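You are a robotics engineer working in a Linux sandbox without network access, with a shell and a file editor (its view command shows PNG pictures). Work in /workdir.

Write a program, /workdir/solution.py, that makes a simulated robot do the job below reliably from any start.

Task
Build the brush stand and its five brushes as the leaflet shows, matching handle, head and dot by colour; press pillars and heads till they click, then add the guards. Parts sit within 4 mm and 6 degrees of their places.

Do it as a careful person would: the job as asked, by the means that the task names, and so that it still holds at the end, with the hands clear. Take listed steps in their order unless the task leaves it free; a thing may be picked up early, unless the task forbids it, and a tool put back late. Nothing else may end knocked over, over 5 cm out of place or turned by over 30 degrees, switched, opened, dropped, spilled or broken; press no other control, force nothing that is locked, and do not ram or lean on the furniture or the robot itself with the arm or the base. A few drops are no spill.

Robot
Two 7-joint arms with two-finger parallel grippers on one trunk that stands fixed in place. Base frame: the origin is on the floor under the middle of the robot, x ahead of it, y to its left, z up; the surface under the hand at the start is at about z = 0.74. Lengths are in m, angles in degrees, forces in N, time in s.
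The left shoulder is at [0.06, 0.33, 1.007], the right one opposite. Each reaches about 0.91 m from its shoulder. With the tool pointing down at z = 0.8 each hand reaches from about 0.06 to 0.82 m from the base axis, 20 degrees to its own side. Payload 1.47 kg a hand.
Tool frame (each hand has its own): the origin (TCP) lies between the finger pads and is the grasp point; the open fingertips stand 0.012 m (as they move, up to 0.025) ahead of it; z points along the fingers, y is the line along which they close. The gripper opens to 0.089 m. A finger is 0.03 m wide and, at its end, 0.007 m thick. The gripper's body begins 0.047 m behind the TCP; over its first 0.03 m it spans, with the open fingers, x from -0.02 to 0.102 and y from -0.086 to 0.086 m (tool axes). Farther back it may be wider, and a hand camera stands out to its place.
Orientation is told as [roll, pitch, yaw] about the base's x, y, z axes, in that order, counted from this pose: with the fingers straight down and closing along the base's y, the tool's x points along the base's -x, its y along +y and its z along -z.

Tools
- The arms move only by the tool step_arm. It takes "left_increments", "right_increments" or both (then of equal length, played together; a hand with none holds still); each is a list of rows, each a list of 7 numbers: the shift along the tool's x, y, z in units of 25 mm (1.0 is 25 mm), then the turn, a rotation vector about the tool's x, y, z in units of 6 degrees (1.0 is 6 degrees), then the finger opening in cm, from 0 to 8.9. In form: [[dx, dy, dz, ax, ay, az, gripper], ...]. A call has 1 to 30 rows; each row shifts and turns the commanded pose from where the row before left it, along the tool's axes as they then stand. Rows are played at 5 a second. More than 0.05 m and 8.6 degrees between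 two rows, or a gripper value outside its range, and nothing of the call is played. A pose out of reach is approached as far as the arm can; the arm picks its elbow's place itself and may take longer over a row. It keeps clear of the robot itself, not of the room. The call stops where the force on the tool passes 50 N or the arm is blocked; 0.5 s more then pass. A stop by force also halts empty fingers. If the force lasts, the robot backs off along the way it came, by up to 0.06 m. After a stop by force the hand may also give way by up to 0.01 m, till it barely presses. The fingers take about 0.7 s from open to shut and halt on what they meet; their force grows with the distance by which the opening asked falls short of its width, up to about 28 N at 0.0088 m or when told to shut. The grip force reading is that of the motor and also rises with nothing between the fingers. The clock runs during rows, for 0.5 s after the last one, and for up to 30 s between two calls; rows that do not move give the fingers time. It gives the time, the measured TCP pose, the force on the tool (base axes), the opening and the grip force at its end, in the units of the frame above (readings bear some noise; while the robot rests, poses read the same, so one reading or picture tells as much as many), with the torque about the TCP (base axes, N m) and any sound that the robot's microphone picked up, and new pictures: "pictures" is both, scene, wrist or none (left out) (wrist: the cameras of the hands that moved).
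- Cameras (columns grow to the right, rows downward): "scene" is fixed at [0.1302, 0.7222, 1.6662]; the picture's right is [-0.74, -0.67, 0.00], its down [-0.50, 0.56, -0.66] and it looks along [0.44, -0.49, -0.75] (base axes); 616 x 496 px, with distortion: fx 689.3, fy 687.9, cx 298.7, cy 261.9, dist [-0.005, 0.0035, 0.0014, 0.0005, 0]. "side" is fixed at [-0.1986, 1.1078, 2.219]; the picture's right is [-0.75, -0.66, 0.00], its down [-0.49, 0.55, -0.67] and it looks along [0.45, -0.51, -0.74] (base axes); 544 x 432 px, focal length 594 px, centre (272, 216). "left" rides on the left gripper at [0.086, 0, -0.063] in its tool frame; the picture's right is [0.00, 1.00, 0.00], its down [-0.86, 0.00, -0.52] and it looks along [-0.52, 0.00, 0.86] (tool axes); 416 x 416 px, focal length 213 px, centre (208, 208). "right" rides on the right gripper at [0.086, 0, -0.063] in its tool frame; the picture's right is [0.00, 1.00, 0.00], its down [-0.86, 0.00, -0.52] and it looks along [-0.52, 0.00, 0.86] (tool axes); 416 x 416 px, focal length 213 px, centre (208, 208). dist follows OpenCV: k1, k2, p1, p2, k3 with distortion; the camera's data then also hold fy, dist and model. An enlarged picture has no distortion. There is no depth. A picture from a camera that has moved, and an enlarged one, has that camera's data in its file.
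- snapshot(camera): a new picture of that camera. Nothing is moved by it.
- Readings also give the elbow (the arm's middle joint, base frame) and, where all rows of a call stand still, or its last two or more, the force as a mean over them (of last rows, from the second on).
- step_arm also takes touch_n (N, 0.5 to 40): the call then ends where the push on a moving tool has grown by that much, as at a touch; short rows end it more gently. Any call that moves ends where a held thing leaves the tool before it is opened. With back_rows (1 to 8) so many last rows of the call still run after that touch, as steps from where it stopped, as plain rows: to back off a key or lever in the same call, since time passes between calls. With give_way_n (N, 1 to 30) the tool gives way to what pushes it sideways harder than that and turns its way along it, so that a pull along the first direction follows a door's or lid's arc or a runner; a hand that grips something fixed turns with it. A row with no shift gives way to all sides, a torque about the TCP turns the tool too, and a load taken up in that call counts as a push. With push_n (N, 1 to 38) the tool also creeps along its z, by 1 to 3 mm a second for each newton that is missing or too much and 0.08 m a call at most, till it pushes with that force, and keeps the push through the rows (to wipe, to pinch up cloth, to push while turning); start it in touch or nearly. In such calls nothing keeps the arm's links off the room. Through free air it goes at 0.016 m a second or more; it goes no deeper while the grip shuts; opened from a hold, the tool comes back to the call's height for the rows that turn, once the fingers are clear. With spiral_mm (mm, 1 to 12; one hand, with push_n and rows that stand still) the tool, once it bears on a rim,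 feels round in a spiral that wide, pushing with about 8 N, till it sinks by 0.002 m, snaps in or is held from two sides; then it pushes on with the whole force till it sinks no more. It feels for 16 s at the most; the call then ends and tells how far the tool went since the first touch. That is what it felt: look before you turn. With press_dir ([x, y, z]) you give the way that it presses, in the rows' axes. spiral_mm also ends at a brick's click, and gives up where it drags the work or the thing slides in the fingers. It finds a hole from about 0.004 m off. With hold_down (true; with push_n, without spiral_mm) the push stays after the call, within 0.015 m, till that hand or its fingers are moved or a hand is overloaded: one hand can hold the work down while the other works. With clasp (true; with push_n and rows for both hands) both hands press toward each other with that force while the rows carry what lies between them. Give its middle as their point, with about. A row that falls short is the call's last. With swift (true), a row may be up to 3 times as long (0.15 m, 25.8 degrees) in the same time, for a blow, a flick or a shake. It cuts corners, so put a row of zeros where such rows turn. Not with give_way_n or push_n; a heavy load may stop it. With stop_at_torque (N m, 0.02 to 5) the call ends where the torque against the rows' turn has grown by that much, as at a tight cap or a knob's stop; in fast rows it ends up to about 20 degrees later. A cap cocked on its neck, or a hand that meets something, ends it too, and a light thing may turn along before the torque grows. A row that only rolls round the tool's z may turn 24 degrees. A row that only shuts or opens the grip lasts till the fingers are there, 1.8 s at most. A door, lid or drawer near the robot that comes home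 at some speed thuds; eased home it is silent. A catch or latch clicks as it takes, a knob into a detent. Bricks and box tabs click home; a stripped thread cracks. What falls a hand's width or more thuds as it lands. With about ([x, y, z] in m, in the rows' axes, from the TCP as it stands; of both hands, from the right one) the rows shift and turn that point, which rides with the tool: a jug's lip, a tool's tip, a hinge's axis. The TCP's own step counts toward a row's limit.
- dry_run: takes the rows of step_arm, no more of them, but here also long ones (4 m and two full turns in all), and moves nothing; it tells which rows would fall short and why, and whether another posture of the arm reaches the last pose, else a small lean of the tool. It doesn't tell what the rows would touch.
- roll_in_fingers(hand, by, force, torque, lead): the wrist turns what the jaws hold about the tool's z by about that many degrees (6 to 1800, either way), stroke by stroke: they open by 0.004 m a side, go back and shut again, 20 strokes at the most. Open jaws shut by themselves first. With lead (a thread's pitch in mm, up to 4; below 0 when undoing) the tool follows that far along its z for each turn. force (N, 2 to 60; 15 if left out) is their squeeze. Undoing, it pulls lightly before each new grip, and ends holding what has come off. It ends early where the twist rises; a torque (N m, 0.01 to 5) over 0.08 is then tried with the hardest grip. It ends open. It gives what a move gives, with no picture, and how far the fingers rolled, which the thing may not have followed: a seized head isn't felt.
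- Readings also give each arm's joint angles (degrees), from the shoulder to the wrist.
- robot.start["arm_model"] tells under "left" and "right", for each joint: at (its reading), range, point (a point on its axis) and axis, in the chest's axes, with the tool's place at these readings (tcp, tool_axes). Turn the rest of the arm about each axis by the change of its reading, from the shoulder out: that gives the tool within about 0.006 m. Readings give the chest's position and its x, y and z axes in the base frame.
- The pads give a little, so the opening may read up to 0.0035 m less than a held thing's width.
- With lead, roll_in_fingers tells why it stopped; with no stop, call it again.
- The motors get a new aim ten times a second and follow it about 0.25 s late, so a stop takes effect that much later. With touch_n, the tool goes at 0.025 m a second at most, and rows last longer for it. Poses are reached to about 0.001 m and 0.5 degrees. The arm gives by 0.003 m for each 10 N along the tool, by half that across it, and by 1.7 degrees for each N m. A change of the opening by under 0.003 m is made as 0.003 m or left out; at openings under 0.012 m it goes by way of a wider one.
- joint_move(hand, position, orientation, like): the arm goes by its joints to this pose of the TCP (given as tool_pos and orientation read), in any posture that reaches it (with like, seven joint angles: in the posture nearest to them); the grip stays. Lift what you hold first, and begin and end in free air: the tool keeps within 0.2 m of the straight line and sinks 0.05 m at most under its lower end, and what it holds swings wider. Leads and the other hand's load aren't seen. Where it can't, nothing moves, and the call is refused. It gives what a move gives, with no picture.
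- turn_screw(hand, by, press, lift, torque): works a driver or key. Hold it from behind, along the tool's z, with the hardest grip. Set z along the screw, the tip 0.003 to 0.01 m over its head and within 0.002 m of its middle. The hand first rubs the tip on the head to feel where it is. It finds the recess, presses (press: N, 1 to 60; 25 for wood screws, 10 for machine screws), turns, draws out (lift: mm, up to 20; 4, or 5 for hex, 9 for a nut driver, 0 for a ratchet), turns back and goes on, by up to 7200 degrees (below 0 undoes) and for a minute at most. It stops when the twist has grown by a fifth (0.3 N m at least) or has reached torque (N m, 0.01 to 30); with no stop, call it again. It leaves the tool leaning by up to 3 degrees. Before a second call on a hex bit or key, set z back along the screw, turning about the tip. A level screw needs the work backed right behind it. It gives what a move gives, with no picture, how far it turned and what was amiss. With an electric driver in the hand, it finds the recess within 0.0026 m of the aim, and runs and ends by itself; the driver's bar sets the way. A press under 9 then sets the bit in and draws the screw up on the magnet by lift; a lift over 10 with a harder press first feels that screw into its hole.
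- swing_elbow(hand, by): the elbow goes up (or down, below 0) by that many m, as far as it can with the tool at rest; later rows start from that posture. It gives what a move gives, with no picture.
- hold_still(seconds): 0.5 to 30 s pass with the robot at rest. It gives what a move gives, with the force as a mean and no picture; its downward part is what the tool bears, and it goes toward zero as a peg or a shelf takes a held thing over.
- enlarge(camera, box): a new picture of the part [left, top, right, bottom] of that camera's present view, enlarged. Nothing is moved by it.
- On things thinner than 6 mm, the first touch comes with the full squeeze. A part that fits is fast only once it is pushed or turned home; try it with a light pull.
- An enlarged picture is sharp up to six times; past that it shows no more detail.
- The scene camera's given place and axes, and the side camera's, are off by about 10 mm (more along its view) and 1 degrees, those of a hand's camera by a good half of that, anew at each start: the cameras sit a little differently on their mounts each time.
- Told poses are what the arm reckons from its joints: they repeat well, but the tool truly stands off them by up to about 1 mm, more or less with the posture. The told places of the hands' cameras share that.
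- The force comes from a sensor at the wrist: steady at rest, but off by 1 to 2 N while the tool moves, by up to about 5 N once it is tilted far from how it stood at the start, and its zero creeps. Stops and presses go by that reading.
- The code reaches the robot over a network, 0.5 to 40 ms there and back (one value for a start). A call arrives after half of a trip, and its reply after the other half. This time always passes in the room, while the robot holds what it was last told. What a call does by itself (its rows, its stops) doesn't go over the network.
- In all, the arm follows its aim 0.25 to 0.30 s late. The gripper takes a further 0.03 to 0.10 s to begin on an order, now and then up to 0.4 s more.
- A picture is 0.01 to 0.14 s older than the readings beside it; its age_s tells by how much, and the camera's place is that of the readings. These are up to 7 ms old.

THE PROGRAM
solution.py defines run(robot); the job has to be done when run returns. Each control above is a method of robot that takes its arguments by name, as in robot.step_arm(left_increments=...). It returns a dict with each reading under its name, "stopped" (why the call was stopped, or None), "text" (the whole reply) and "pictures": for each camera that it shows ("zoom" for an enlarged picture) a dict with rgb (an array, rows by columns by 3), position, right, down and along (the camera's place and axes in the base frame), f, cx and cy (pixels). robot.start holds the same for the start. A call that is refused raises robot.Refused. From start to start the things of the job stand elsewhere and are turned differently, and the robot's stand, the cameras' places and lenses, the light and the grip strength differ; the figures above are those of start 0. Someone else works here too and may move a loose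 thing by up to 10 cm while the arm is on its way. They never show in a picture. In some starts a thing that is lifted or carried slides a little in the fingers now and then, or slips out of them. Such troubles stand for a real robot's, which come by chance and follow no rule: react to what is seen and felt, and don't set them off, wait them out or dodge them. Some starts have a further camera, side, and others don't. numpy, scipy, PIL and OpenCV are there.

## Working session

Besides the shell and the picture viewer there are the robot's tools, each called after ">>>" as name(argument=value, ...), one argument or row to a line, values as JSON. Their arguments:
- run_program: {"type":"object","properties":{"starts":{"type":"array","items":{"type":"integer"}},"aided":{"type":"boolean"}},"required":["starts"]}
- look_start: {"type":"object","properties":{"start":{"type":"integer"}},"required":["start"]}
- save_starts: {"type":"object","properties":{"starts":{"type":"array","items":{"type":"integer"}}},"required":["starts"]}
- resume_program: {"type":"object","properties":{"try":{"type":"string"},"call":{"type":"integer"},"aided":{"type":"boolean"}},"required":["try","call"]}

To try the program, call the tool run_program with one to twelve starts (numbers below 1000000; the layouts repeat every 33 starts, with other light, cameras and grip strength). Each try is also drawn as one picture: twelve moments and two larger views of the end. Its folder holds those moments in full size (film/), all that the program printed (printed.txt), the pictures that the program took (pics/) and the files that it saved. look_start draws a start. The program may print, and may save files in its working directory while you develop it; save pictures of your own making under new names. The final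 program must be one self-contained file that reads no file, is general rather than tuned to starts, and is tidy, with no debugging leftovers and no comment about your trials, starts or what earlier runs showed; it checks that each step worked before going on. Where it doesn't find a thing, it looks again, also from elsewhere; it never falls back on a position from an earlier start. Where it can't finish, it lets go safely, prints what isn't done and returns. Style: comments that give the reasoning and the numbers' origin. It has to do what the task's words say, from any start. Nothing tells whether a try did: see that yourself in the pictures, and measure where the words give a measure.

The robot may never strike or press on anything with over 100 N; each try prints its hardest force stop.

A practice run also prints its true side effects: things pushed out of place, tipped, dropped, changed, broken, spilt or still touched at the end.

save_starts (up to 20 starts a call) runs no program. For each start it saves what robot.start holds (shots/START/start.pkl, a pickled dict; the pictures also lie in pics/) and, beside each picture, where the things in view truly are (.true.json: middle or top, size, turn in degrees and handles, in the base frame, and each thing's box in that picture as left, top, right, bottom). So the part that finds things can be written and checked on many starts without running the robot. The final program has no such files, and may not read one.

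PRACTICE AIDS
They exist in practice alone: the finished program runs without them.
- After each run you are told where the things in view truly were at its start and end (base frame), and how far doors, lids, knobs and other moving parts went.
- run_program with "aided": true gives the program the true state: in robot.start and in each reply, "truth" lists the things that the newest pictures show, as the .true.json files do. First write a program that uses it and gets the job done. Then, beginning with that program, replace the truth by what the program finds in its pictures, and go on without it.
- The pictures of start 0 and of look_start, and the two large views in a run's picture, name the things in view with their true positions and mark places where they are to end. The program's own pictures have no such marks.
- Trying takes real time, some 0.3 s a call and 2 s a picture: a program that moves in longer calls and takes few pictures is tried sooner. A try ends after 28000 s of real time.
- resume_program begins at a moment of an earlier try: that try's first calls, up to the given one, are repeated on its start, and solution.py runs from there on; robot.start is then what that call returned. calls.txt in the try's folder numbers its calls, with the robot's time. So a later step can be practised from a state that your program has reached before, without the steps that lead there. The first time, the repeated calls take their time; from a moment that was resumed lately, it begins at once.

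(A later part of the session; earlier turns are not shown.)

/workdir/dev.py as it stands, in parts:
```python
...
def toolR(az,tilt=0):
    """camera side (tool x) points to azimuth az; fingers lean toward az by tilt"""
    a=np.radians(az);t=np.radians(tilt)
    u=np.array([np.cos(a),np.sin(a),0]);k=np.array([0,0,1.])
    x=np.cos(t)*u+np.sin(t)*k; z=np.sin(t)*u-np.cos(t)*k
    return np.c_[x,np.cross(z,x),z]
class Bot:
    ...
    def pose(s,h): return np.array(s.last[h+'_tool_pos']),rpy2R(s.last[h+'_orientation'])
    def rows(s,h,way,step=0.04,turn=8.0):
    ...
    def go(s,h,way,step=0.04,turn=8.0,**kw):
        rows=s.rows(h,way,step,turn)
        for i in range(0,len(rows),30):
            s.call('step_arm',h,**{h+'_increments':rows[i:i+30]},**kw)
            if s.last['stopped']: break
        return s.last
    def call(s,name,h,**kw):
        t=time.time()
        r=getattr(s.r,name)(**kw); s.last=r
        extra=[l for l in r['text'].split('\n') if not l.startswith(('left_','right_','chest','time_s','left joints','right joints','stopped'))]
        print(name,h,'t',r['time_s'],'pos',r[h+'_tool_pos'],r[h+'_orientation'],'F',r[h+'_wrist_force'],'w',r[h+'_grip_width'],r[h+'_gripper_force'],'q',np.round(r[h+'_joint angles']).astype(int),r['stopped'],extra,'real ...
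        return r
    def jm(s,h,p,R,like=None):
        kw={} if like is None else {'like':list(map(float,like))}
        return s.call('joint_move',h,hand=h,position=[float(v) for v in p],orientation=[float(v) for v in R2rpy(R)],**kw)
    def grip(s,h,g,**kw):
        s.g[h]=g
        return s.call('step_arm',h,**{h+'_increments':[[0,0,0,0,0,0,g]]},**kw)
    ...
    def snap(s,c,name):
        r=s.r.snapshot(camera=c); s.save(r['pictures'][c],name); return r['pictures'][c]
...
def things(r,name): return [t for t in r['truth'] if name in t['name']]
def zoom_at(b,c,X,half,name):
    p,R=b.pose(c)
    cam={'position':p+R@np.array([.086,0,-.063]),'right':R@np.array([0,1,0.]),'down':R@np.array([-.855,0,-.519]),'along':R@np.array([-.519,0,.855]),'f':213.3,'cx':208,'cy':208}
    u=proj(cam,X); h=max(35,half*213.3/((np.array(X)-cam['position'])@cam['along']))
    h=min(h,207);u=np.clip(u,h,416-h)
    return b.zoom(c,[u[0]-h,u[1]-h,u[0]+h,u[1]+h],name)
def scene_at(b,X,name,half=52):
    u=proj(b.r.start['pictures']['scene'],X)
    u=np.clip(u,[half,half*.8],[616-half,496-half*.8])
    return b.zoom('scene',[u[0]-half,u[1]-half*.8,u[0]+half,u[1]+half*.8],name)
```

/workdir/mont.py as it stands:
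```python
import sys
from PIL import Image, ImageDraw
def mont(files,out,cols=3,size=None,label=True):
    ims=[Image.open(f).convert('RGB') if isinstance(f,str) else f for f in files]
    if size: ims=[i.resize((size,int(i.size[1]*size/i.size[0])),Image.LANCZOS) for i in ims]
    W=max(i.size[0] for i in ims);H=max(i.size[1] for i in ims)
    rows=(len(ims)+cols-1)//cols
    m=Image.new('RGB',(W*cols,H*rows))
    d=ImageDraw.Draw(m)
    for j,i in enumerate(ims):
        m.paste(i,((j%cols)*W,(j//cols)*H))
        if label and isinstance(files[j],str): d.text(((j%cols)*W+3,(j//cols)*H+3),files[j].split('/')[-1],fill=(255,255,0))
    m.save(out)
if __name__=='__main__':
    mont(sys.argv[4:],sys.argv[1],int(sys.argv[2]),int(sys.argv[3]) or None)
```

```bash
cd /workdir/runs/007_start2; sed 's/step_arm left//; s/q \[[^]]*\]//; s/; the commanded pose now lies.*got//' printed.txt | grep -v "^\[" | cut -c1-260 | head -32; grep -i -A0 "spiral\|felt\|sank" printed.txt | cut -c1-500; python3 ../../mont.py ../../tmp/a.png 4 416 pl_{hover,at,grip,over,over_s,press,done}.png h_over_s.png h0_{hover,grip,over,done}.png h2_{hover,grip,over,done}.png;  python3 ../../mont.py ../../tmp/b.png 3 600 e?_hover.png g_hover.png
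```

```text
every row is in reach
 t 59.0 pos [0.7606, 0.3291, 0.8294] [0.1, 0.0, -95.0] F [0.3, -0.2, 0.2] w 0.0448 0.1  None [] real 3.1
 t 60.5 pos [0.7609, 0.3289, 0.7718] [-0.1, 0.0, -94.9] F [0.4, -0.1, 0.0] w 0.0443 0.1  None [] real 1.0
 t 63.0 pos [0.7611, 0.3287, 0.7725] [-0.1, 0.0, -94.9] F [0.3, 0.0, 0.1] w 0.0321 27.3  None [] real 3.2
 t 67.0 pos [0.5369, 0.0235, 0.8254] [0.0, -0.1, -107.0] F [0.4, -0.2, 0.0] w 0.0321 27.5  None [] real 5.8
 t 69.7 pos [0.5368, 0.0237, 0.8115] [-0.1, 0.0, -107.0] F [0.2, -0.1, 0.4] w 0.0321 27.9  stopped in row 9 (left hand): the force on the tool changed by as much as was asked [] real 3.5
 t 71.4 pos [0.537, 0.0236, 0.8115] [-0.1, 0.0, -107.0] F [-2.8, 1.6, 7.1] w 0.0321 28.3  None [] real 2.6
 t 72.4 pos [0.5371, 0.0236, 0.8115] [-0.1, 0.0, -107.0] F [-2.6, 1.8, 6.8] w 0.0321 27.5  None [] real 1.7
 t 74.0 pos [0.5369, 0.0237, 0.8114] [-0.1, 0.0, -107.0] F [0.1, 0.0, -0.1] w 0.0451 0.1  None [] real 1.7
 t 74.9 pos [0.537, 0.0236, 0.8115] [-0.1, 0.0, -107.0] F [0.3, -0.2, 0.3] w 0.0451 0.0  None [] real 0.7
 t 75.9 pos [0.5363, 0.024, 0.8761] [-0.1, 0.0, -107.0] F [0.0, 0.0, -0.3] w 0.0451 0.0  None [] real 0.7
 t 79.2 pos [0.614, 0.3419, 0.8707] [0.2, 0.1, 179.9] F [0.2, 0.1, 0.2] w 0.0321 0.0  None [] real 2.2
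 t 80.6 pos [0.6147, 0.3421, 0.8279] [-0.3, 0.1, 179.9] F [0.2, -0.1, 0.2] w 0.0321 0.2  None [] real 0.9
 t 81.8 pos [0.6145, 0.3422, 0.8279] [-0.3, 0.1, 179.9] F [0.1, 0.2, 0.2] w 0.0127 28.1  None [] real 1.3
 t 83.5 pos [0.6139, 0.3423, 0.8706] [0.2, 0.0, -179.6] F [0.2, -0.1, -0.1] w 0.0127 27.6  None [] real 2.2
 t 86.3 pos [0.5581, 0.0937, 0.8893] [0.0, 0.0, 179.9] F [0.3, 0.0, 0.2] w 0.0127 28.0  None [] real 3.3
 t 90.6 pos [0.5582, 0.0942, 0.8319] [0.0, 0.2, 179.9] F [0.9, -0.3, 0.2] w 0.0127 27.6  stopped in row 17 (left hand): the force on the tool changed by as much as was asked [] real 6.5
 t 91.7 pos [0.5581, 0.0943, 0.832] [0.0, 0.3, 179.9] F [1.5, -0.3, -0.2] w 0.0127 28.0  None [] real 1.8
 t 92.7 pos [0.5574, 0.0944, 0.8318] [-0.1, 0.1, 179.9] F [-0.1, 0.0, -0.2] w 0.0316 0.0  None [] real 1.2
 t 93.7 pos [0.5585, 0.0943, 0.8798] [-0.1, 0.1, 179.9] F [-0.3, -0.1, -0.3] w 0.0316 0.0  None [] real 1.1
 t 95.8 pos [0.6054, 0.2396, 0.8701] [-0.2, -0.3, -179.9] F [0.1, 0.3, -0.1] w 0.0316 0.0  None [] real 1.4
 t 97.1 pos [0.6049, 0.2383, 0.8277] [0.0, 0.1, -179.9] F [0.2, 0.1, 0.0] w 0.0316 0.0  None [] real 0.8
 t 98.3 pos [0.6049, 0.2385, 0.8277] [0.1, 0.1, -180.0] F [0.2, 0.0, 0.2] w 0.0127 28.0  None [] real 1.2
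 t 100.0 pos [0.6045, 0.2394, 0.8704] [0.1, 0.0, -179.9] F [0.3, 0.1, 0.2] w 0.0127 27.5  None [] real 2.0
 t 102.4 pos [0.5479, 0.0586, 0.89] [0.1, 0.1, -180.0] F [0.0, 0.2, -0.1] w 0.0127 28.3  None [] real 2.8
 t 106.5 pos [0.5479, 0.0586, 0.8317] [0.1, 0.1, -180.0] F [0.3, 0.2, 0.5] w 0.0127 28.0  stopped in row 17 (left hand): the force on the tool changed by as much as was asked [] real 5.8
 t 107.5 pos [0.548, 0.0585, 0.8317] [0.1, 0.0, -180.0] F [0.2, 0.1, 0.6] w 0.0127 28.0  None [] real 1.6
 t 108.5 pos [0.5481, 0.0584, 0.8317] [-0.1, -0.4, -180.0] F [0.4, -0.1, 0.5] w 0.0316 0.1  None [] real 1.5
 t 109.5 pos [0.5473, 0.0593, 0.8799] [0.1, 0.0, -179.9] F [0.4, -0.3, 0.2] w 0.0316 0.1  None [] real 1.7
 t 113.5 pos [0.6248, 0.4456, 0.8711] [-0.3, 0.1, 179.9] F [0.1, 0.3, 0.1] w 0.0316 0.0  None [] real 2.7
 t 115.6 pos [0.623, 0.446, 0.8281] [0.1, 0.0, 179.9] F [0.1, -0.1, 0.2] w 0.0316 0.1  None [] real 1.4
 t 116.8 pos [0.6232, 0.4459, 0.8271] [0.1, 0.0, 179.9] F [0.3, 0.3, 0.4] w 0.0127 27.7  None [] real 1.5
```

View /workdir/tmp/a.png

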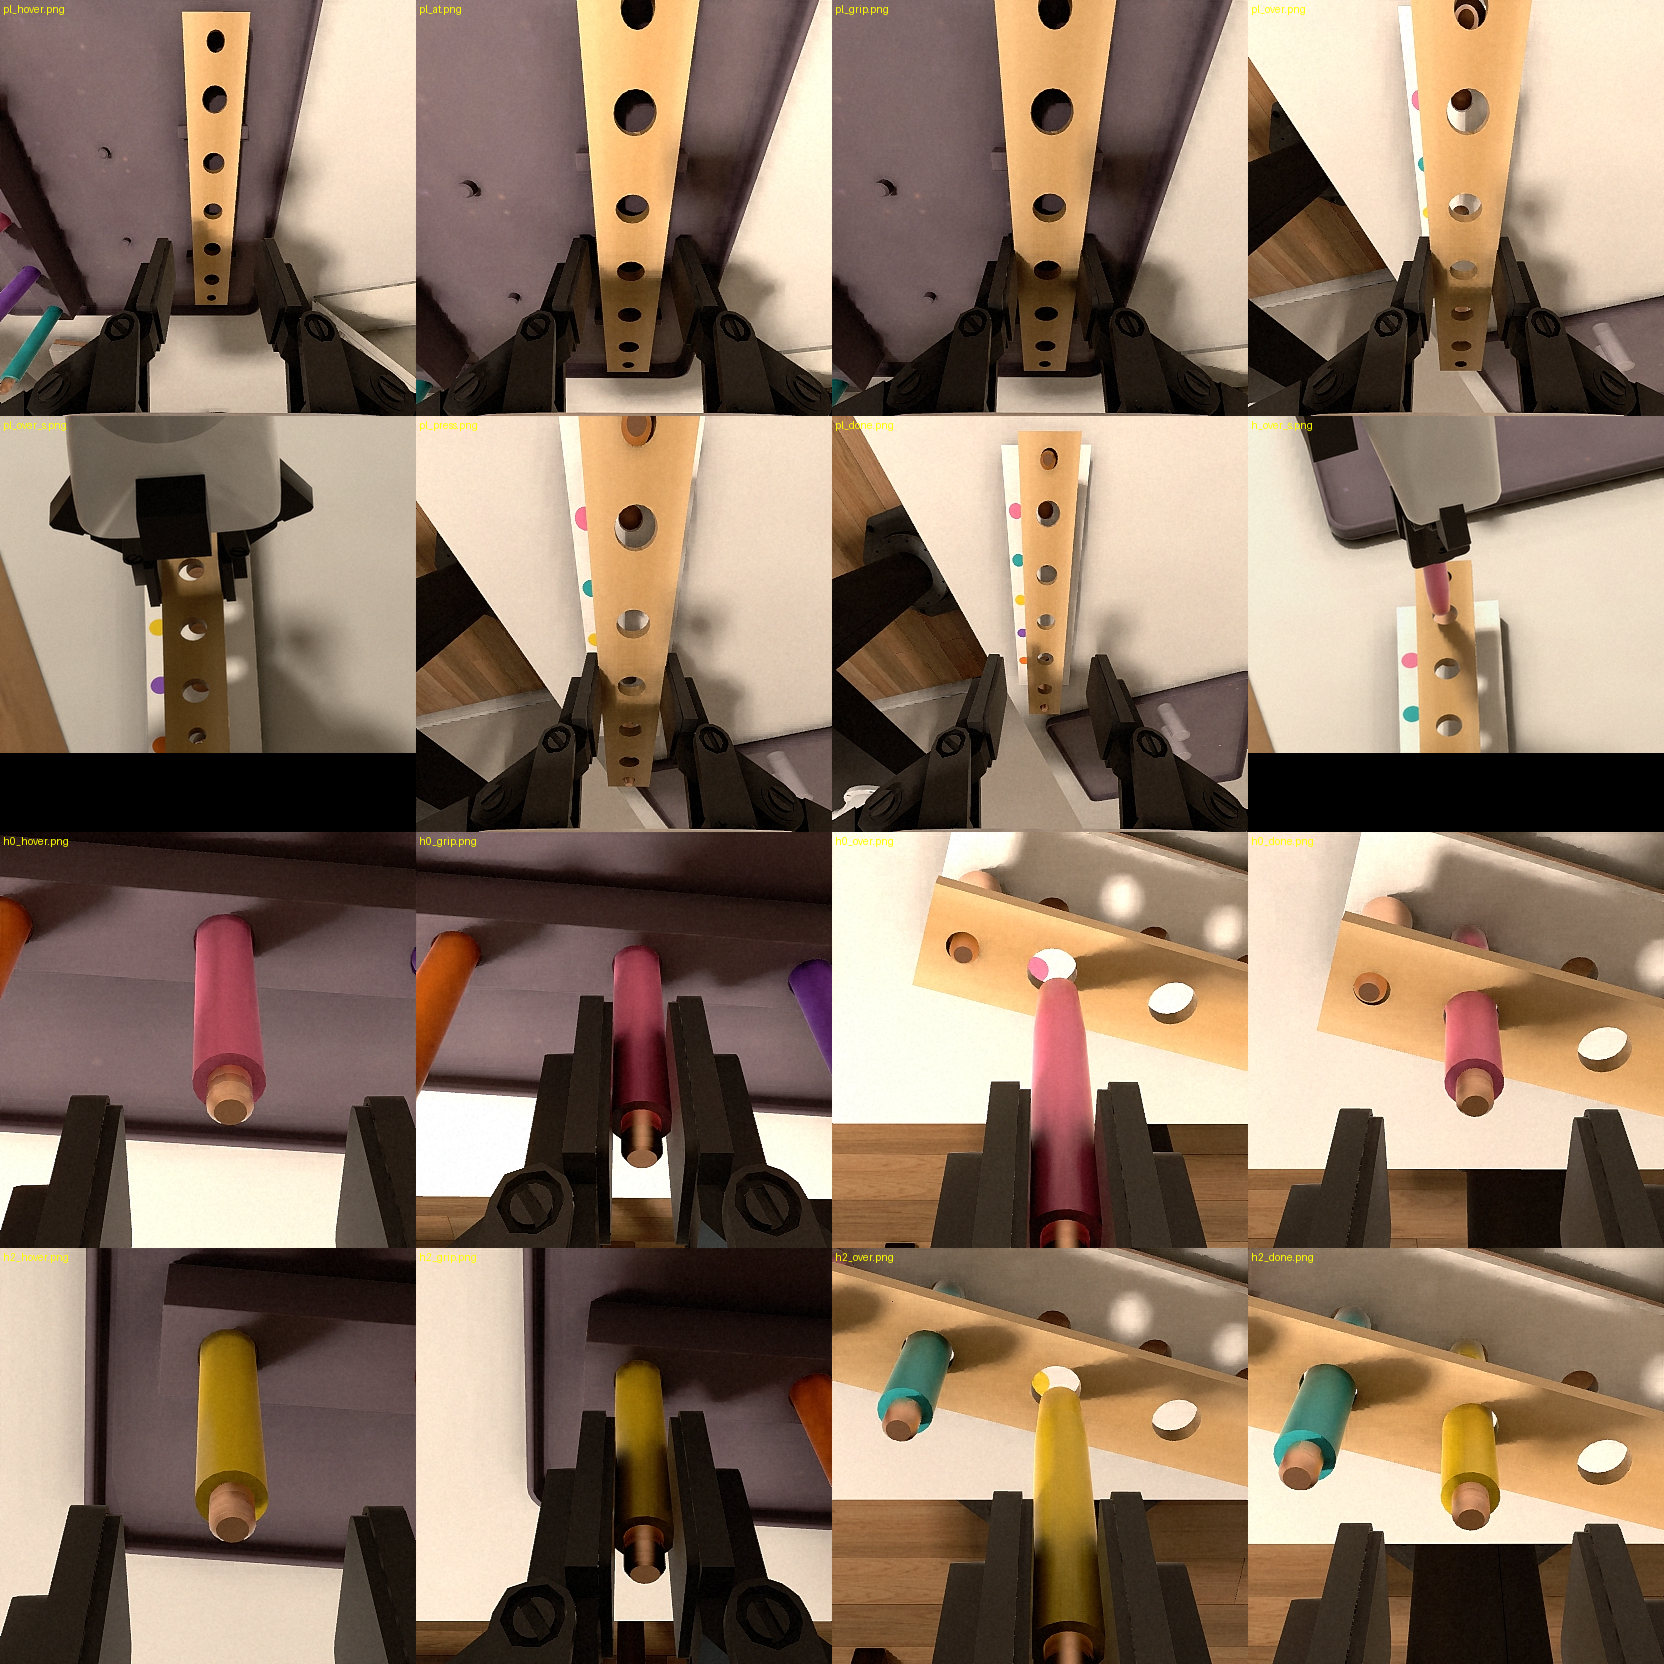

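View /workdir/tmp/b.png

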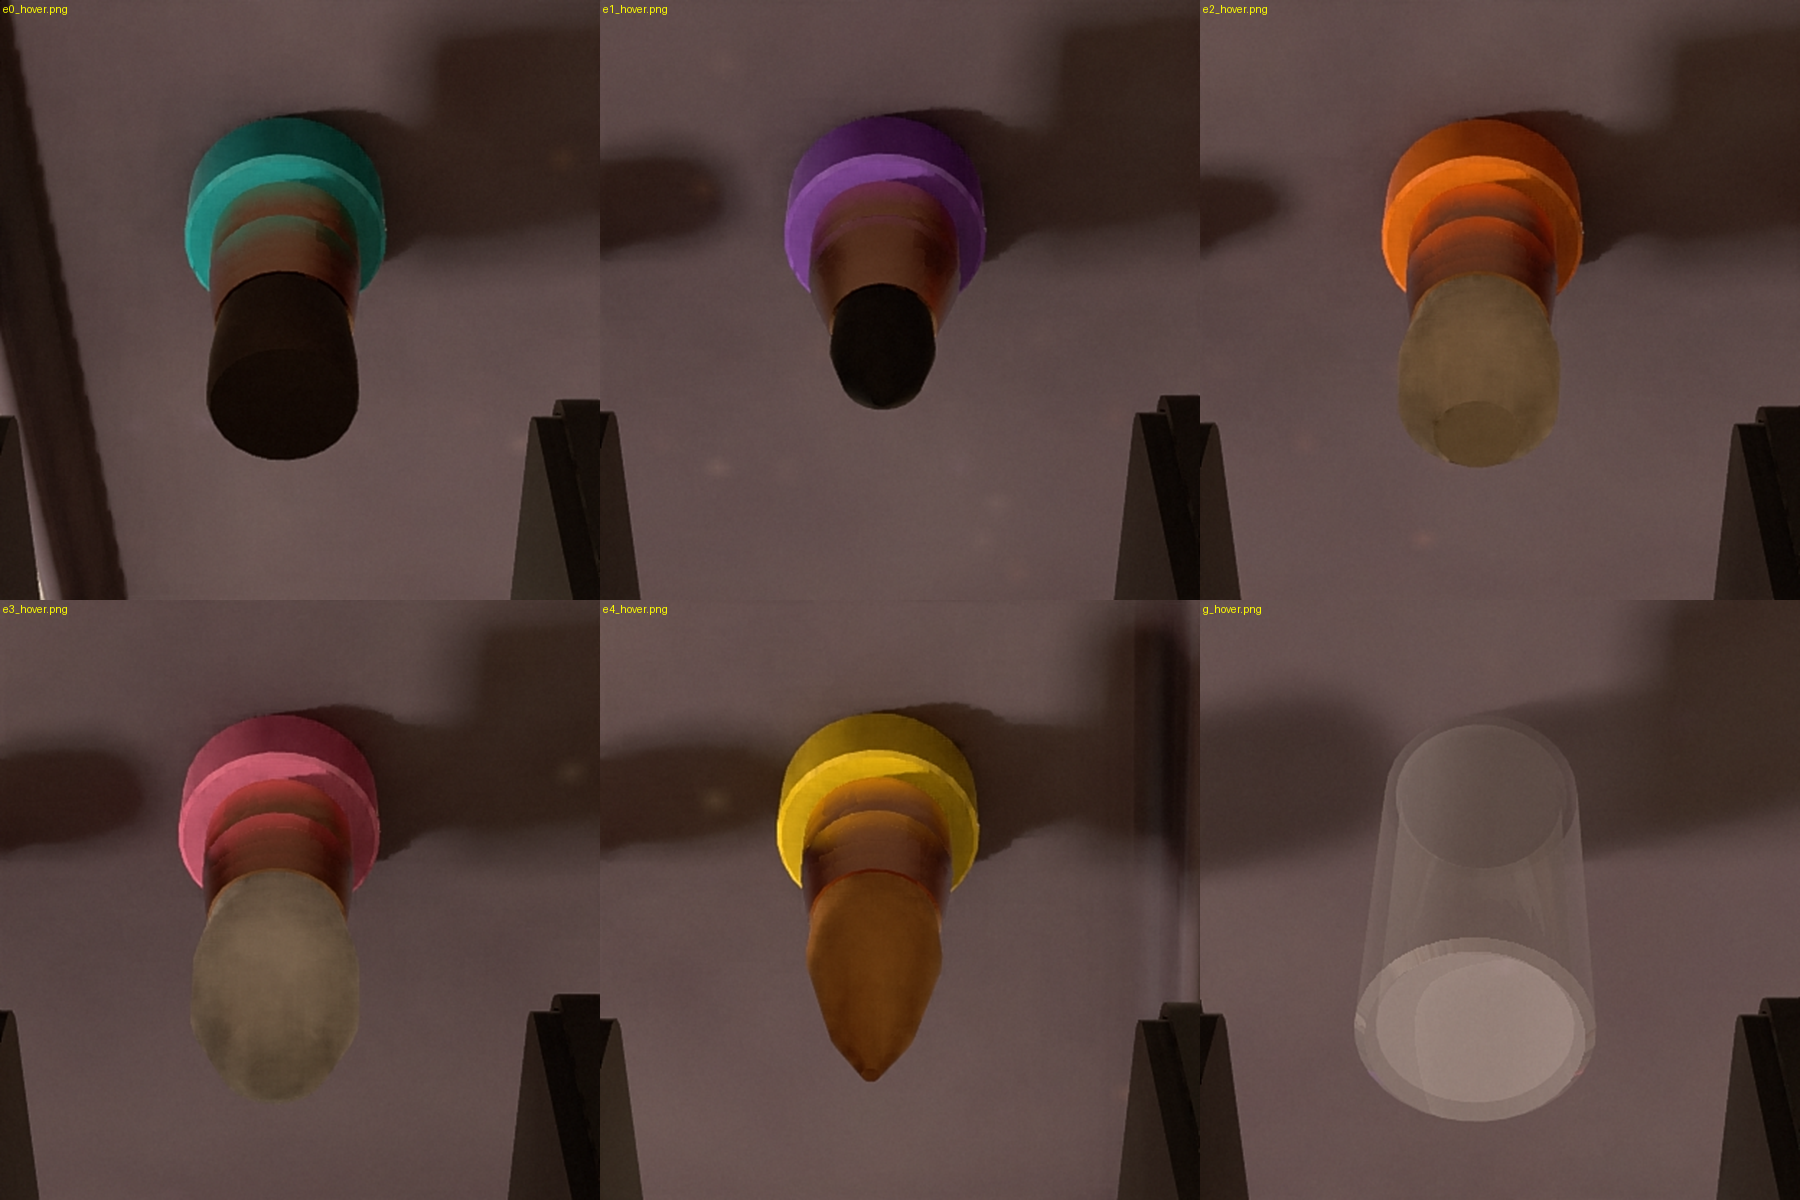

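```bash
cd /workdir; cat > solution.py <<'EOF'
import sys,os
sys.path.insert(0,'/workdir')
from dev import *
def run(robot):
    b=Bot(robot);S=robot.snapshot(camera='scene')
    c=np.array([.537,.0235]); a=np.radians(-107); u=np.array([np.cos(a),np.sin(a)])
    h='right'; R=toolR(0)
    t0=np.array([.561,-.197]); d=(np.array([.573,-.353])-t0)/3
    slot={0:1,1:3,2:4,3:0,4:2}
    for i in range(5):
        x,y=t0+i*d; t=c+u*0.037*(slot[i]-2)
        b.go(h,[([*b.pose(h)[0][:2],0.92],None,3.6),([x,y,0.92],R,None),([x,y,0.82],R,None)])
        b.go(h,[([x,y,0.771],R,None)],step=0.02)
        b.grip(h,0)
        zoom_at(b,h,[x,y,0.755],0.04,f'e{i}_grip')
        b.go(h,[([x,y,0.92],R,None),([*t,0.92],R,None),([*t,0.872],R,None)])
        zoom_at(b,h,[*t,0.84],0.04,f'e{i}_over')
        b.go(h,[([*t,0.85],R,None)],step=0.003,touch_n=3)
        for f in (8,14,20,26):
            r=b.call('step_arm',h,right_increments=[[0,0,0,0,0,0,0]]*4,push_n=f)
            if 'heard' in r['text']: break
        zoom_at(b,h,[*t,0.84],0.04,f'e{i}_press')
        b.grip(h,3.4)
        b.go(h,[([*t,0.92],R,None)])
    zoom_at(b,h,[*t,0.84],0.06,f'e_done')
    G=[[0.65, -0.19],[0.655, -0.242],[0.659, -0.294],[0.663, -0.346],[0.667, -0.397]]
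    for i in range(5):
        x,y=G[i]; t=c+u*0.037*(i-2)
        b.go(h,[([*b.pose(h)[0][:2],0.95],None,3.6),([x,y,0.95],R,None),([x,y,0.84],R,None)])
        b.go(h,[([x,y,0.79],R,None)],step=0.02)
        b.grip(h,0 if i<2 else 2.0)
        zoom_at(b,h,[x,y,0.765],0.04,f'g{i}_grip')
        b.go(h,[([x,y,0.95],R,None),([*t,0.95],R,None),([*t,0.928],R,None)])
        zoom_at(b,h,[*t,0.87],0.05,f'g{i}_over')
        b.go(h,[([*t,0.875],R,None)],step=0.004,touch_n=3)
        if i==0: b.call('step_arm',h,right_increments=[[0,0,0,0,0,0,0]]*4,push_n=10)
        b.grip(h,3.4)
        b.go(h,[([*t,0.93],R,None)])
        zoom_at(b,h,[*t,0.86],0.05,f'g{i}_done')
    b.go(h,[([*t,0.96],R,None),([0.4,-0.3,1.0],R,None)])
    scene_at(b,[*c,0.82],'end_s')
    print(robot.snapshot(camera='scene')['truth'])
EOF
```

```text
(no output)
```

>>> resume_program(
  try="runs/007_start2",
  call=150,
  aided=true,
)

```text
start 2: the program crashed; ended at 357 s after 123 calls; force stops 0; side effects: none; picture: runs/008_start2/film.png
truly, at the start (base frame, m): brush stand base middle [0.537, 0.024, 0.752], turned -107.0 degrees; holder plate middle [0.761, 0.33, 0.756], turned -95.0 degrees; pink brush handle middle [0.614, 0.342, 0.788], turned -95.0 degrees; clear brush guard middle [0.65, -0.19, 0.764], turned -85.0 degrees; teal brush handle middle [0.605, 0.239, 0.788], turned -95.0 degrees; clear brush guard middle [0.655, -0.242, 0.764], turned -85.0 degrees; yellow brush handle middle [0.623, 0.446, 0.788], turned -95.0 degrees; clear brush guard middle [0.659, -0.294, 0.764], turned -85.0 degrees; purple brush handle middle [0.609, 0.291, 0.788], turned -95.0 degrees; clear brush guard middle [0.663, -0.346, 0.764], turned -85.0 degrees; orange brush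 handle middle [0.618, 0.394, 0.788], turned -95.0 degrees; clear brush guard middle [0.667, -0.397, 0.764], turned -85.0 degrees; stand pillar middle [0.689, 0.376, 0.766], turned -95.0 degrees; stand pillar middle [0.682, 0.296, 0.766], turned -95.0 degrees; pink blending brush head middle [0.573, -0.353, 0.767], turned -85.0 degrees; teal flat top brush head middle [0.561, -0.197, 0.762], turned -85.0 degrees
truly, at the end (base frame, m): brush stand base middle [0.537, 0.023, 0.752], turned -107.0 degrees; holder plate middle [0.537, 0.024, 0.795], turned -107.0 degrees; pink brush handle middle [0.558, 0.095, 0.792], turned -96.0 degrees; clear brush guard middle [0.558, 0.093, 0.858], turned -86.0 degrees; teal brush handle middle [0.548, 0.059, 0.792], turned -98.0 degrees; clear brush guard middle [0.549, 0.06, 0.858], turned -81.0 degrees; yellow brush handle middle [0.536, 0.024, 0.792], turned -93.0 degrees; clear brush guard middle [0.536, 0.024, 0.862], turned -86.0 degrees; purple brush handle middle [0.526, -0.012, 0.792], turned -100.0 degrees; clear brush guard middle [0.527, -0.01, 0.863], turned -87.0 degrees; orange brush handle middle [0.515, -0.047, 0.792], turned -95.0 degrees; clear brush guard middle [0.515, -0.047, 0.858], turned -85.0 degrees; stand pillar middle [0.566, 0.119, 0.779], turned -98.0 degrees; stand pillar middle [0.508, -0.072, 0.779], turned -97.0 degrees; pink blending brush head middle [0.558, 0.094, 0.851], turned -86.0 degrees; teal flat top brush head middle [0.548, 0.059, 0.846], turned -87.0 degrees
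6
step_arm right t 336.6 pos [0.5265, -0.0116, 0.887] [-0.2, -0.1, -180.0] F [-0.3, 0.1, 0.7] w 0.0219 17.8 q [ 25  23  11 101  -5  57  37] stopped in row 13 (right hand): the force on the tool changed by as much as was asked; the commanded pose now lies on the row's line, as far along as the tool got [] real 8.6
step_arm right t 337.6 pos [0.5264, -0.0128, 0.887] [-0.2, -0.1, -180.0] F [0.0, -0.2, 0.2] w 0.034 0.1 q [ 25  23  11 101  -5  57  37] None [] real 4.6
step_arm right t 338.7 pos [0.5261, -0.0116, 0.9298] [0.2, -0.1, -180.0] F [-0.3, -0.4, 0.1] w 0.034 0.0 q [25 20 11 97 -4 63 37] None [] real 2.6
step_arm right t 342.6 pos [0.6661, -0.3963, 0.8391] [-0.2, -0.1, -179.9] F [0.0, -0.2, 0.0] w 0.0373 0.0 q [-5 34 -2 90  2 55 -7] None [] real 2.6
step_arm right t 343.8 pos [0.6671, -0.3973, 0.791] [-0.1, 0.2, -179.9] F [-0.1, -0.1, -0.1] w 0.0373 0.1 q [-5 39 -2 92  2 49 -7] None [] real 0.9
step_arm right t 345.2 pos [0.6669, -0.3973, 0.7908] [-0.1, 0.2, -179.9] F [0.1, -0.4, 0.4] w 0.0219 18.2 q [-5 39 -2 92  2 49 -7] None [] real 1.5
step_arm right t 349.1 pos [0.5169, -0.0455, 0.9269] [0.3, -0.1, 179.7] F [-0.3, -0.3, -0.1] w 0.0219 17.9 q [ 22  15  11 104  -4  61  35] None [] real 4.9
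step_arm right t 352.2 pos [0.5159, -0.0468, 0.8845] [-0.1, 0.0, -179.9] F [-0.1, -0.3, 1.1] w 0.0219 18.2 q [ 22  18  11 109  -4  54  34] stopped in row 13 (right hand): the force on the tool changed by as much as was asked; the commanded pose now lies on the row's line, as far along as the tool got [] real 9.2
step_arm right t 353.2 pos [0.5165, -0.0471, 0.8843] [-0.1, 0.0, -179.8] F [-0.1, -0.1, 0.2] w 0.034 0.0 q [ 22  18  11 108  -4  54  34] None [] real 3.5
step_arm right t 354.2 pos [0.5153, -0.0468, 0.9304] [0.3, 0.0, 179.7] F [-0.1, -0.3, -0.2] w 0.034 0.2 q [ 22  15  11 105  -3  61  35] None [] real 2.5
step_arm right t 356.9 pos [0.4005, -0.3007, 0.9991] [-0.2, 0.2, -179.8] F [-0.4, -0.1, 0.1] w 0.034 0.0 q [  9 -26  -4 137  -1  69   6] None [] real 4.2
Traceback (most recent call last):
  File "solution.py", line 41, in run
    scene_at(b,[*c,0.82],'end_s')
    ~~~~~~~~^^^^^^^^^^^^^^^^^^^^^
  File "/workdir/dev.py", line 67, in scene_at
    u=proj(b.r.start['pictures']['scene'],X)
           ~~~~~~~~~~~~~~~~~~~~~^^^^^^^^^
KeyError: 'scene'
```

```bash
cd /workdir/runs/008_start2; sed 's/step_arm right//; s/q \[[^]]*\]//; s/(right hand).*got//; s/real.*//' printed.txt | grep -v "w 0.03[3-9]" | cut -c1-160 | head -60;  python3 ../../mont.py ../../tmp/a.png 5 370 e0_{grip,over,press}.png e3_{over,press}.png e_done.png g0_{grip,over,done}.png g1_done.png g2_{over,done}.png g3_{over,done}.png g4_done.png
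```

```text
 t 186.8 pos [0.5613, -0.1973, 0.7707] [0.1, 0.0, 180.0] F [-0.3, -0.2, 0.7] w 0.0219 27.8  None [] 
 t 190.3 pos [0.5473, 0.0592, 0.8713] [-0.1, 0.2, -180.0] F [-0.2, -0.1, -0.2] w 0.0219 27.7  None [] 
 t 192.2 pos [0.5478, 0.0595, 0.8615] [-0.1, 0.1, -179.9] F [-0.3, -0.5, 0.4] w 0.0219 27.8  stopped in row 6  [] 
 t 193.6 pos [0.5492, 0.0604, 0.8609] [-0.4, 0.5, -180.0] F [-0.3, -0.1, 7.6] w 0.0219 28.6  None [] 
 t 195.0 pos [0.5505, 0.0612, 0.8598] [-0.6, 0.8, -180.0] F [-0.6, -0.4, 13.6] w 0.0219 27.5  None [] 
 t 196.4 pos [0.551, 0.0615, 0.8583] [-0.6, 0.9, 180.0] F [-2.0, -2.6, 18.6] w 0.0219 27.5  None [] 
 t 197.8 pos [0.5517, 0.0612, 0.8521] [-0.6, 1.1, 179.9] F [-0.6, -2.0, 18.1] w 0.0219 28.0  None ['heard: snap'] 
 t 206.2 pos [0.5638, -0.2486, 0.7707] [0.1, 0.0, -179.9] F [-0.1, -0.2, 0.3] w 0.0219 28.3  None [] 
 t 209.6 pos [0.5276, -0.0114, 0.8719] [0.1, 0.0, -179.9] F [-0.2, 0.2, 0.1] w 0.0219 28.2  None [] 
 t 211.6 pos [0.5272, -0.0121, 0.8617] [0.1, 0.0, -179.9] F [0.1, -0.2, 0.2] w 0.0219 28.4  stopped in row 7  [] 
 t 213.0 pos [0.5283, -0.0106, 0.8608] [-0.1, 0.4, -179.9] F [0.0, -0.1, 6.9] w 0.0219 27.9  None [] 
 t 214.4 pos [0.5292, -0.0099, 0.86] [-0.3, 0.6, -179.9] F [-1.2, -0.8, 13.5] w 0.0219 27.8  None [] 
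 t 215.8 pos [0.5297, -0.0094, 0.8586] [-0.3, 0.8, -179.9] F [-3.6, -2.7, 19.5] w 0.0219 27.8  None [] 
 t 217.2 pos [0.5312, -0.0093, 0.8551] [-0.4, 1.0, -180.0] F [-2.7, -2.6, 22.4] w 0.0216 27.9  None [] 
 t 225.7 pos [0.5685, -0.3008, 0.7707] [-0.2, -0.1, 179.9] F [-0.4, -0.5, 0.4] w 0.0219 28.7  None [] 
 t 229.1 pos [0.5149, -0.0477, 0.8724] [0.1, 0.2, -179.8] F [-0.1, -0.2, -0.1] w 0.0219 28.1  None [] 
 t 231.0 pos [0.5151, -0.0474, 0.8609] [0.2, 0.1, -179.8] F [-0.3, -0.4, 0.0] w 0.0219 27.9  stopped in row 6  [] 
 t 232.4 pos [0.5171, -0.0458, 0.8603] [-0.1, 0.6, -179.8] F [-0.2, -0.5, 7.9] w 0.0219 28.0  None [] 
 t 233.8 pos [0.5183, -0.0456, 0.8588] [-0.2, 0.8, -179.8] F [-0.3, -0.4, 12.3] w 0.0219 27.7  None [] 
 t 235.2 pos [0.5187, -0.0452, 0.8575] [-0.3, 1.0, -179.8] F [-2.2, -2.6, 19.4] w 0.0219 27.9  None [] 
 t 236.6 pos [0.5192, -0.0452, 0.8547] [-0.9, 1.2, -179.8] F [-4.2, -3.3, 24.6] w 0.0219 27.8  None ['heard: snap'] 
 t 244.9 pos [0.5727, -0.3529, 0.7714] [0.1, 0.1, 179.9] F [-0.4, -0.3, 0.0] w 0.0219 28.3  None [] 
 t 249.2 pos [0.5577, 0.0943, 0.8724] [-0.2, 0.2, -179.7] F [-0.6, -0.2, 0.0] w 0.0219 28.3  None [] 
 t 251.2 pos [0.5589, 0.0945, 0.8616] [0.3, 0.0, 179.8] F [-0.3, 0.0, -0.2] w 0.0219 27.7  stopped in row 6  [] 
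 t 252.6 pos [0.5596, 0.0955, 0.8611] [0.0, 0.4, 179.8] F [-0.3, -0.1, 7.9] w 0.0219 27.9  None [] 
 t 254.0 pos [0.5606, 0.0959, 0.8592] [-0.2, 0.6, 179.8] F [-0.2, -0.4, 12.3] w 0.0219 27.8  None [] 
 t 255.3 pos [0.5612, 0.0962, 0.8552] [-0.2, 0.7, 179.8] F [-1.4, -1.9, 16.7] w 0.0219 27.8  None ['heard: snap'] 
 t 264.1 pos [0.5772, -0.405, 0.7707] [0.2, 0.0, 179.9] F [-0.2, -0.2, 0.4] w 0.0219 27.9  None [] 
 t 268.2 pos [0.5375, 0.0243, 0.8731] [-0.1, 0.1, -179.9] F [-0.1, -0.2, 0.4] w 0.0219 27.8  None [] 
 t 270.1 pos [0.537, 0.0234, 0.8621] [0.0, 0.0, -179.9] F [0.0, -0.2, 1.0] w 0.0219 27.4  stopped in row 6  [] 
 t 271.5 pos [0.5383, 0.0248, 0.8609] [-0.3, 0.4, -179.8] F [0.0, -0.1, 7.6] w 0.0219 27.4  None [] 
 t 272.9 pos [0.5395, 0.0255, 0.8602] [-0.5, 0.7, -179.9] F [-0.1, -0.4, 13.2] w 0.0219 27.7  None [] 
 t 274.3 pos [0.5403, 0.0258, 0.8595] [-0.6, 1.0, -179.9] F [-1.1, -1.7, 20.0] w 0.0219 28.7  None [] 
 t 275.7 pos [0.5413, 0.0261, 0.8563] [-0.6, 1.1, -179.9] F [-1.2, -2.6, 22.7] w 0.0219 28.0  None [] 
 t 284.3 pos [0.6503, -0.1906, 0.7898] [-0.1, 0.0, -179.9] F [0.0, -0.3, 0.2] w 0.0219 27.6  None [] 
 t 287.9 pos [0.5591, 0.0951, 0.9276] [0.1, 0.1, 180.0] F [-0.2, -0.2, 0.1] w 0.0219 28.0  None [] 
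 t 291.5 pos [0.5601, 0.0941, 0.883] [0.0, 0.3, 179.9] F [-0.4, -0.4, 0.8] w 0.0219 28.1  stopped in row 14  [] 
 t 292.9 pos [0.5613, 0.0948, 0.8825] [-0.5, 0.2, 179.9] F [-0.4, -1.3, 9.9] w 0.0219 27.9  None [] 
 t 301.0 pos [0.6555, -0.2415, 0.7903] [-0.1, 0.0, 179.9] F [0.1, -0.4, 0.7] w 0.0219 27.8  None [] 
 t 304.5 pos [0.546, 0.058, 0.9285] [-0.1, 0.0, -179.7] F [-0.3, -0.3, 0.0] w 0.0219 27.7  None [] 
 t 306.5 pos [0.5475, 0.0585, 0.9104] [-0.1, 0.1, -179.8] F [-0.5, -0.3, 0.4] w 0.0219 27.9  stopped in row 7  [] 
 t 314.6 pos [0.6583, -0.2943, 0.7904] [0.1, 0.0, -179.7] F [-0.2, -0.5, 0.2] w 0.0219 18.5  None [] 
 t 318.2 pos [0.538, 0.0249, 0.929] [-0.1, 0.0, 179.8] F [-0.1, 0.1, 0.4] w 0.0219 18.8  None [] 
 t 321.3 pos [0.5369, 0.0233, 0.8879] [-0.1, -0.1, 179.8] F [-0.4, -0.1, 1.4] w 0.0219 18.6  stopped in row 12  [] 
 t 329.2 pos [0.6622, -0.3457, 0.7885] [0.1, 0.1, -180.0] F [-0.5, -0.1, 0.0] w 0.0219 17.9  None [] 
 t 333.3 pos [0.5257, -0.0123, 0.9279] [0.1, 0.1, -179.9] F [-0.2, -0.5, -0.1] w 0.0219 18.6  None [] 
 t 336.6 pos [0.5265, -0.0116, 0.887] [-0.2, -0.1, -180.0] F [-0.3, 0.1, 0.7] w 0.0219 17.8  stopped in row 13  [] 
 t 345.2 pos [0.6669, -0.3973, 0.7908] [-0.1, 0.2, -179.9] F [0.1, -0.4, 0.4] w 0.0219 18.2  None [] 
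 t 349.1 pos [0.5169, -0.0455, 0.9269] [0.3, -0.1, 179.7] F [-0.3, -0.3, -0.1] w 0.0219 17.9  None [] 
 t 352.2 pos [0.5159, -0.0468, 0.8845] [-0.1, 0.0, -179.9] F [-0.1, -0.3, 1.1] w 0.0219 18.2  stopped in row 13  [] 
Traceback (most recent call last):
  File "solution.py", line 41, in run
    scene_at(b,[*c,0.82],'end_s')
    ~~~~~~~~^^^^^^^^^^^^^^^^^^^^^
  File "/workdir/dev.py", line 67, in scene_at
    u=proj(b.r.start['pictures']['scene'],X)
```

View /workdir/tmp/a.png

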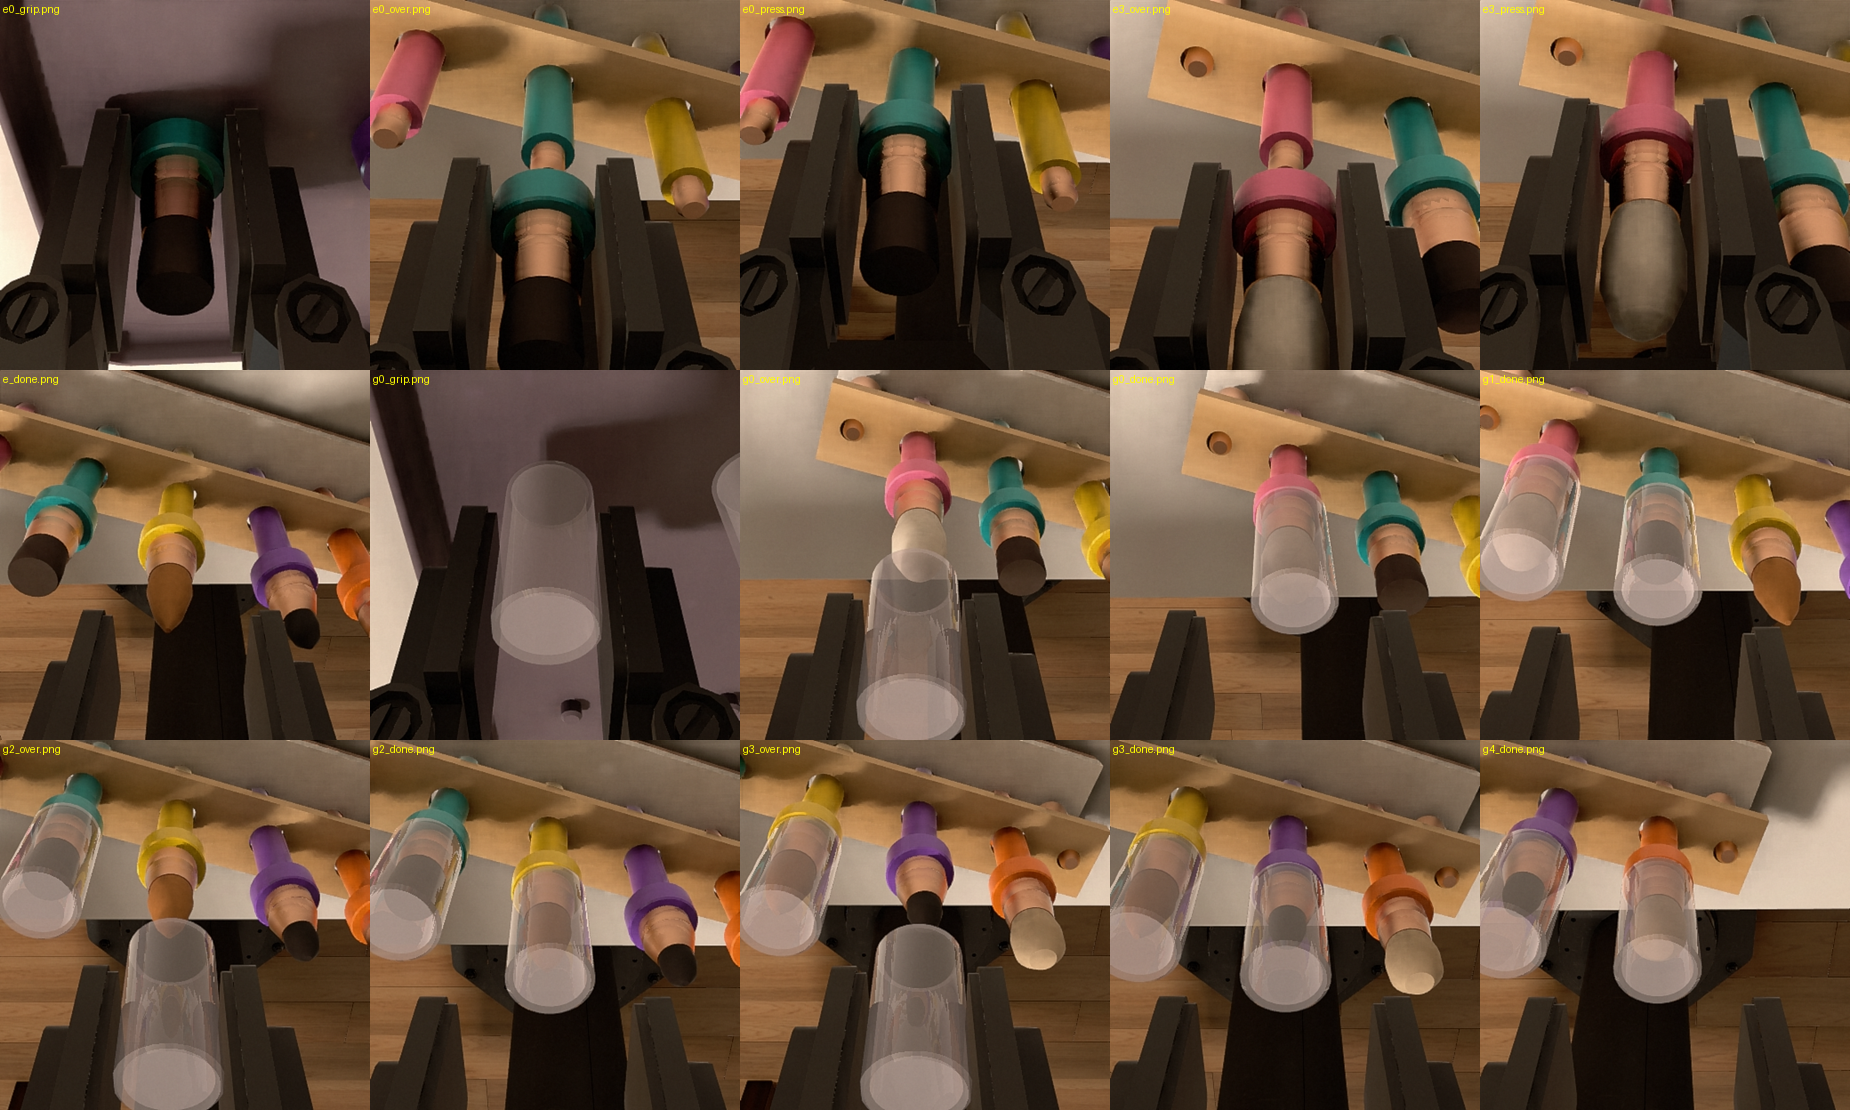

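```bash
cd /workdir; cat > solution.py <<'EOF'
import sys,os
sys.path.insert(0,'/workdir')
from dev import *
def run(robot):
    b=Bot(robot);S=robot.start
    B=things(S,'base')[0]; c=np.array(B['centre'][:2]); yaw=B['yaw']+180
    b.jm('left',[0.5,0.35,1.0],toolR(0),like=[0,0,0,100,0,75,0])
    b.jm('right',[0.5,-0.25,1.0],toolR(0),like=[0,0,0,100,0,75,0])
    h='right'
    # fingertip offsets on the table
    for g in (0,1.5,3.2,4.5,6.0,7.5):
        b.go(h,[([0.63,-0.04,0.80 if g else 0.9],toolR(0),g),([0.63,-0.04,0.775],toolR(0),g)])
        b.go(h,[([0.63,-0.04,0.745],toolR(0),g)],step=0.001,touch_n=2)
    b.go(h,[([0.63,-0.04,0.9],toolR(0),8)])
    R=toolR(yaw,12)
    b.go(h,[([*c,0.9],R,8),([*c,0.80],R,8)])
    b.go(h,[([*c,0.766],R,8)],step=0.01)
    b.grip(h,0)
    b.go(h,[([*c,0.776],R,None)],step=0.005)
    b.call('hold_still',h,seconds=0.5)
    b.snap(h,'b_lift')
    t=[0.655,0.06]; R=toolR(80,12)
    b.go(h,[([*t,0.776],R,None)],step=0.01,turn=4)
    b.go(h,[([*t,0.76],R,None)],step=0.002,touch_n=4)
    b.grip(h,8)
    b.go(h,[([*t,0.9],R,None),([0.45,-0.3,1.0],toolR(0),None)])
    h='left'
    P=things(S,'plate')[0]; x,y=P['centre'][:2]
    R=Rot.from_rotvec(np.radians(-16)*np.array([0,1,0.])).as_matrix()@toolR(P['yaw']+180)
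    print(R)
    tip=np.array([x,y,0.756])+R[:,2]*0.004
    p=tip-R[:,2]*0.0235
    print(robot.dry_run(left_increments=b.rows(h,[(p-R[:,2]*0.1,R,4.2),(p,R,None)]))['text'])
    b.go(h,[(p-R[:,2]*0.12,R,4.2),(p-R[:,2]*0.02,R,None)])
    b.go(h,[(p+R[:,2]*0.003,R,None)],step=0.002,touch_n=2)
    b.snap(h,'pl_at')
    b.grip(h,0)
    b.snap(h,'pl_grip')
    b.go(h,[(b.pose(h)[0]+[-0.005,0,0.03],R,None),([0.7,y,0.9],R,None)],step=0.02)
    b.snap(h,'pl_lift')
    print(things(robot.snapshot(camera='scene'),'plate'))
    scene_at(b,[0.7,y,0.88],'s')
    b.go(h,[(p+[-0.005,0,0.03],R,None),(p+[0,0,0.005],R,None)],step=0.02)
    b.go(h,[(p-[0,0,0.003],R,None)],step=0.002,touch_n=2)
    b.grip(h,4.2)
    b.go(h,[(p-R[:,2]*0.12,R,4.2)])
EOF
```

```text
(no output)
```

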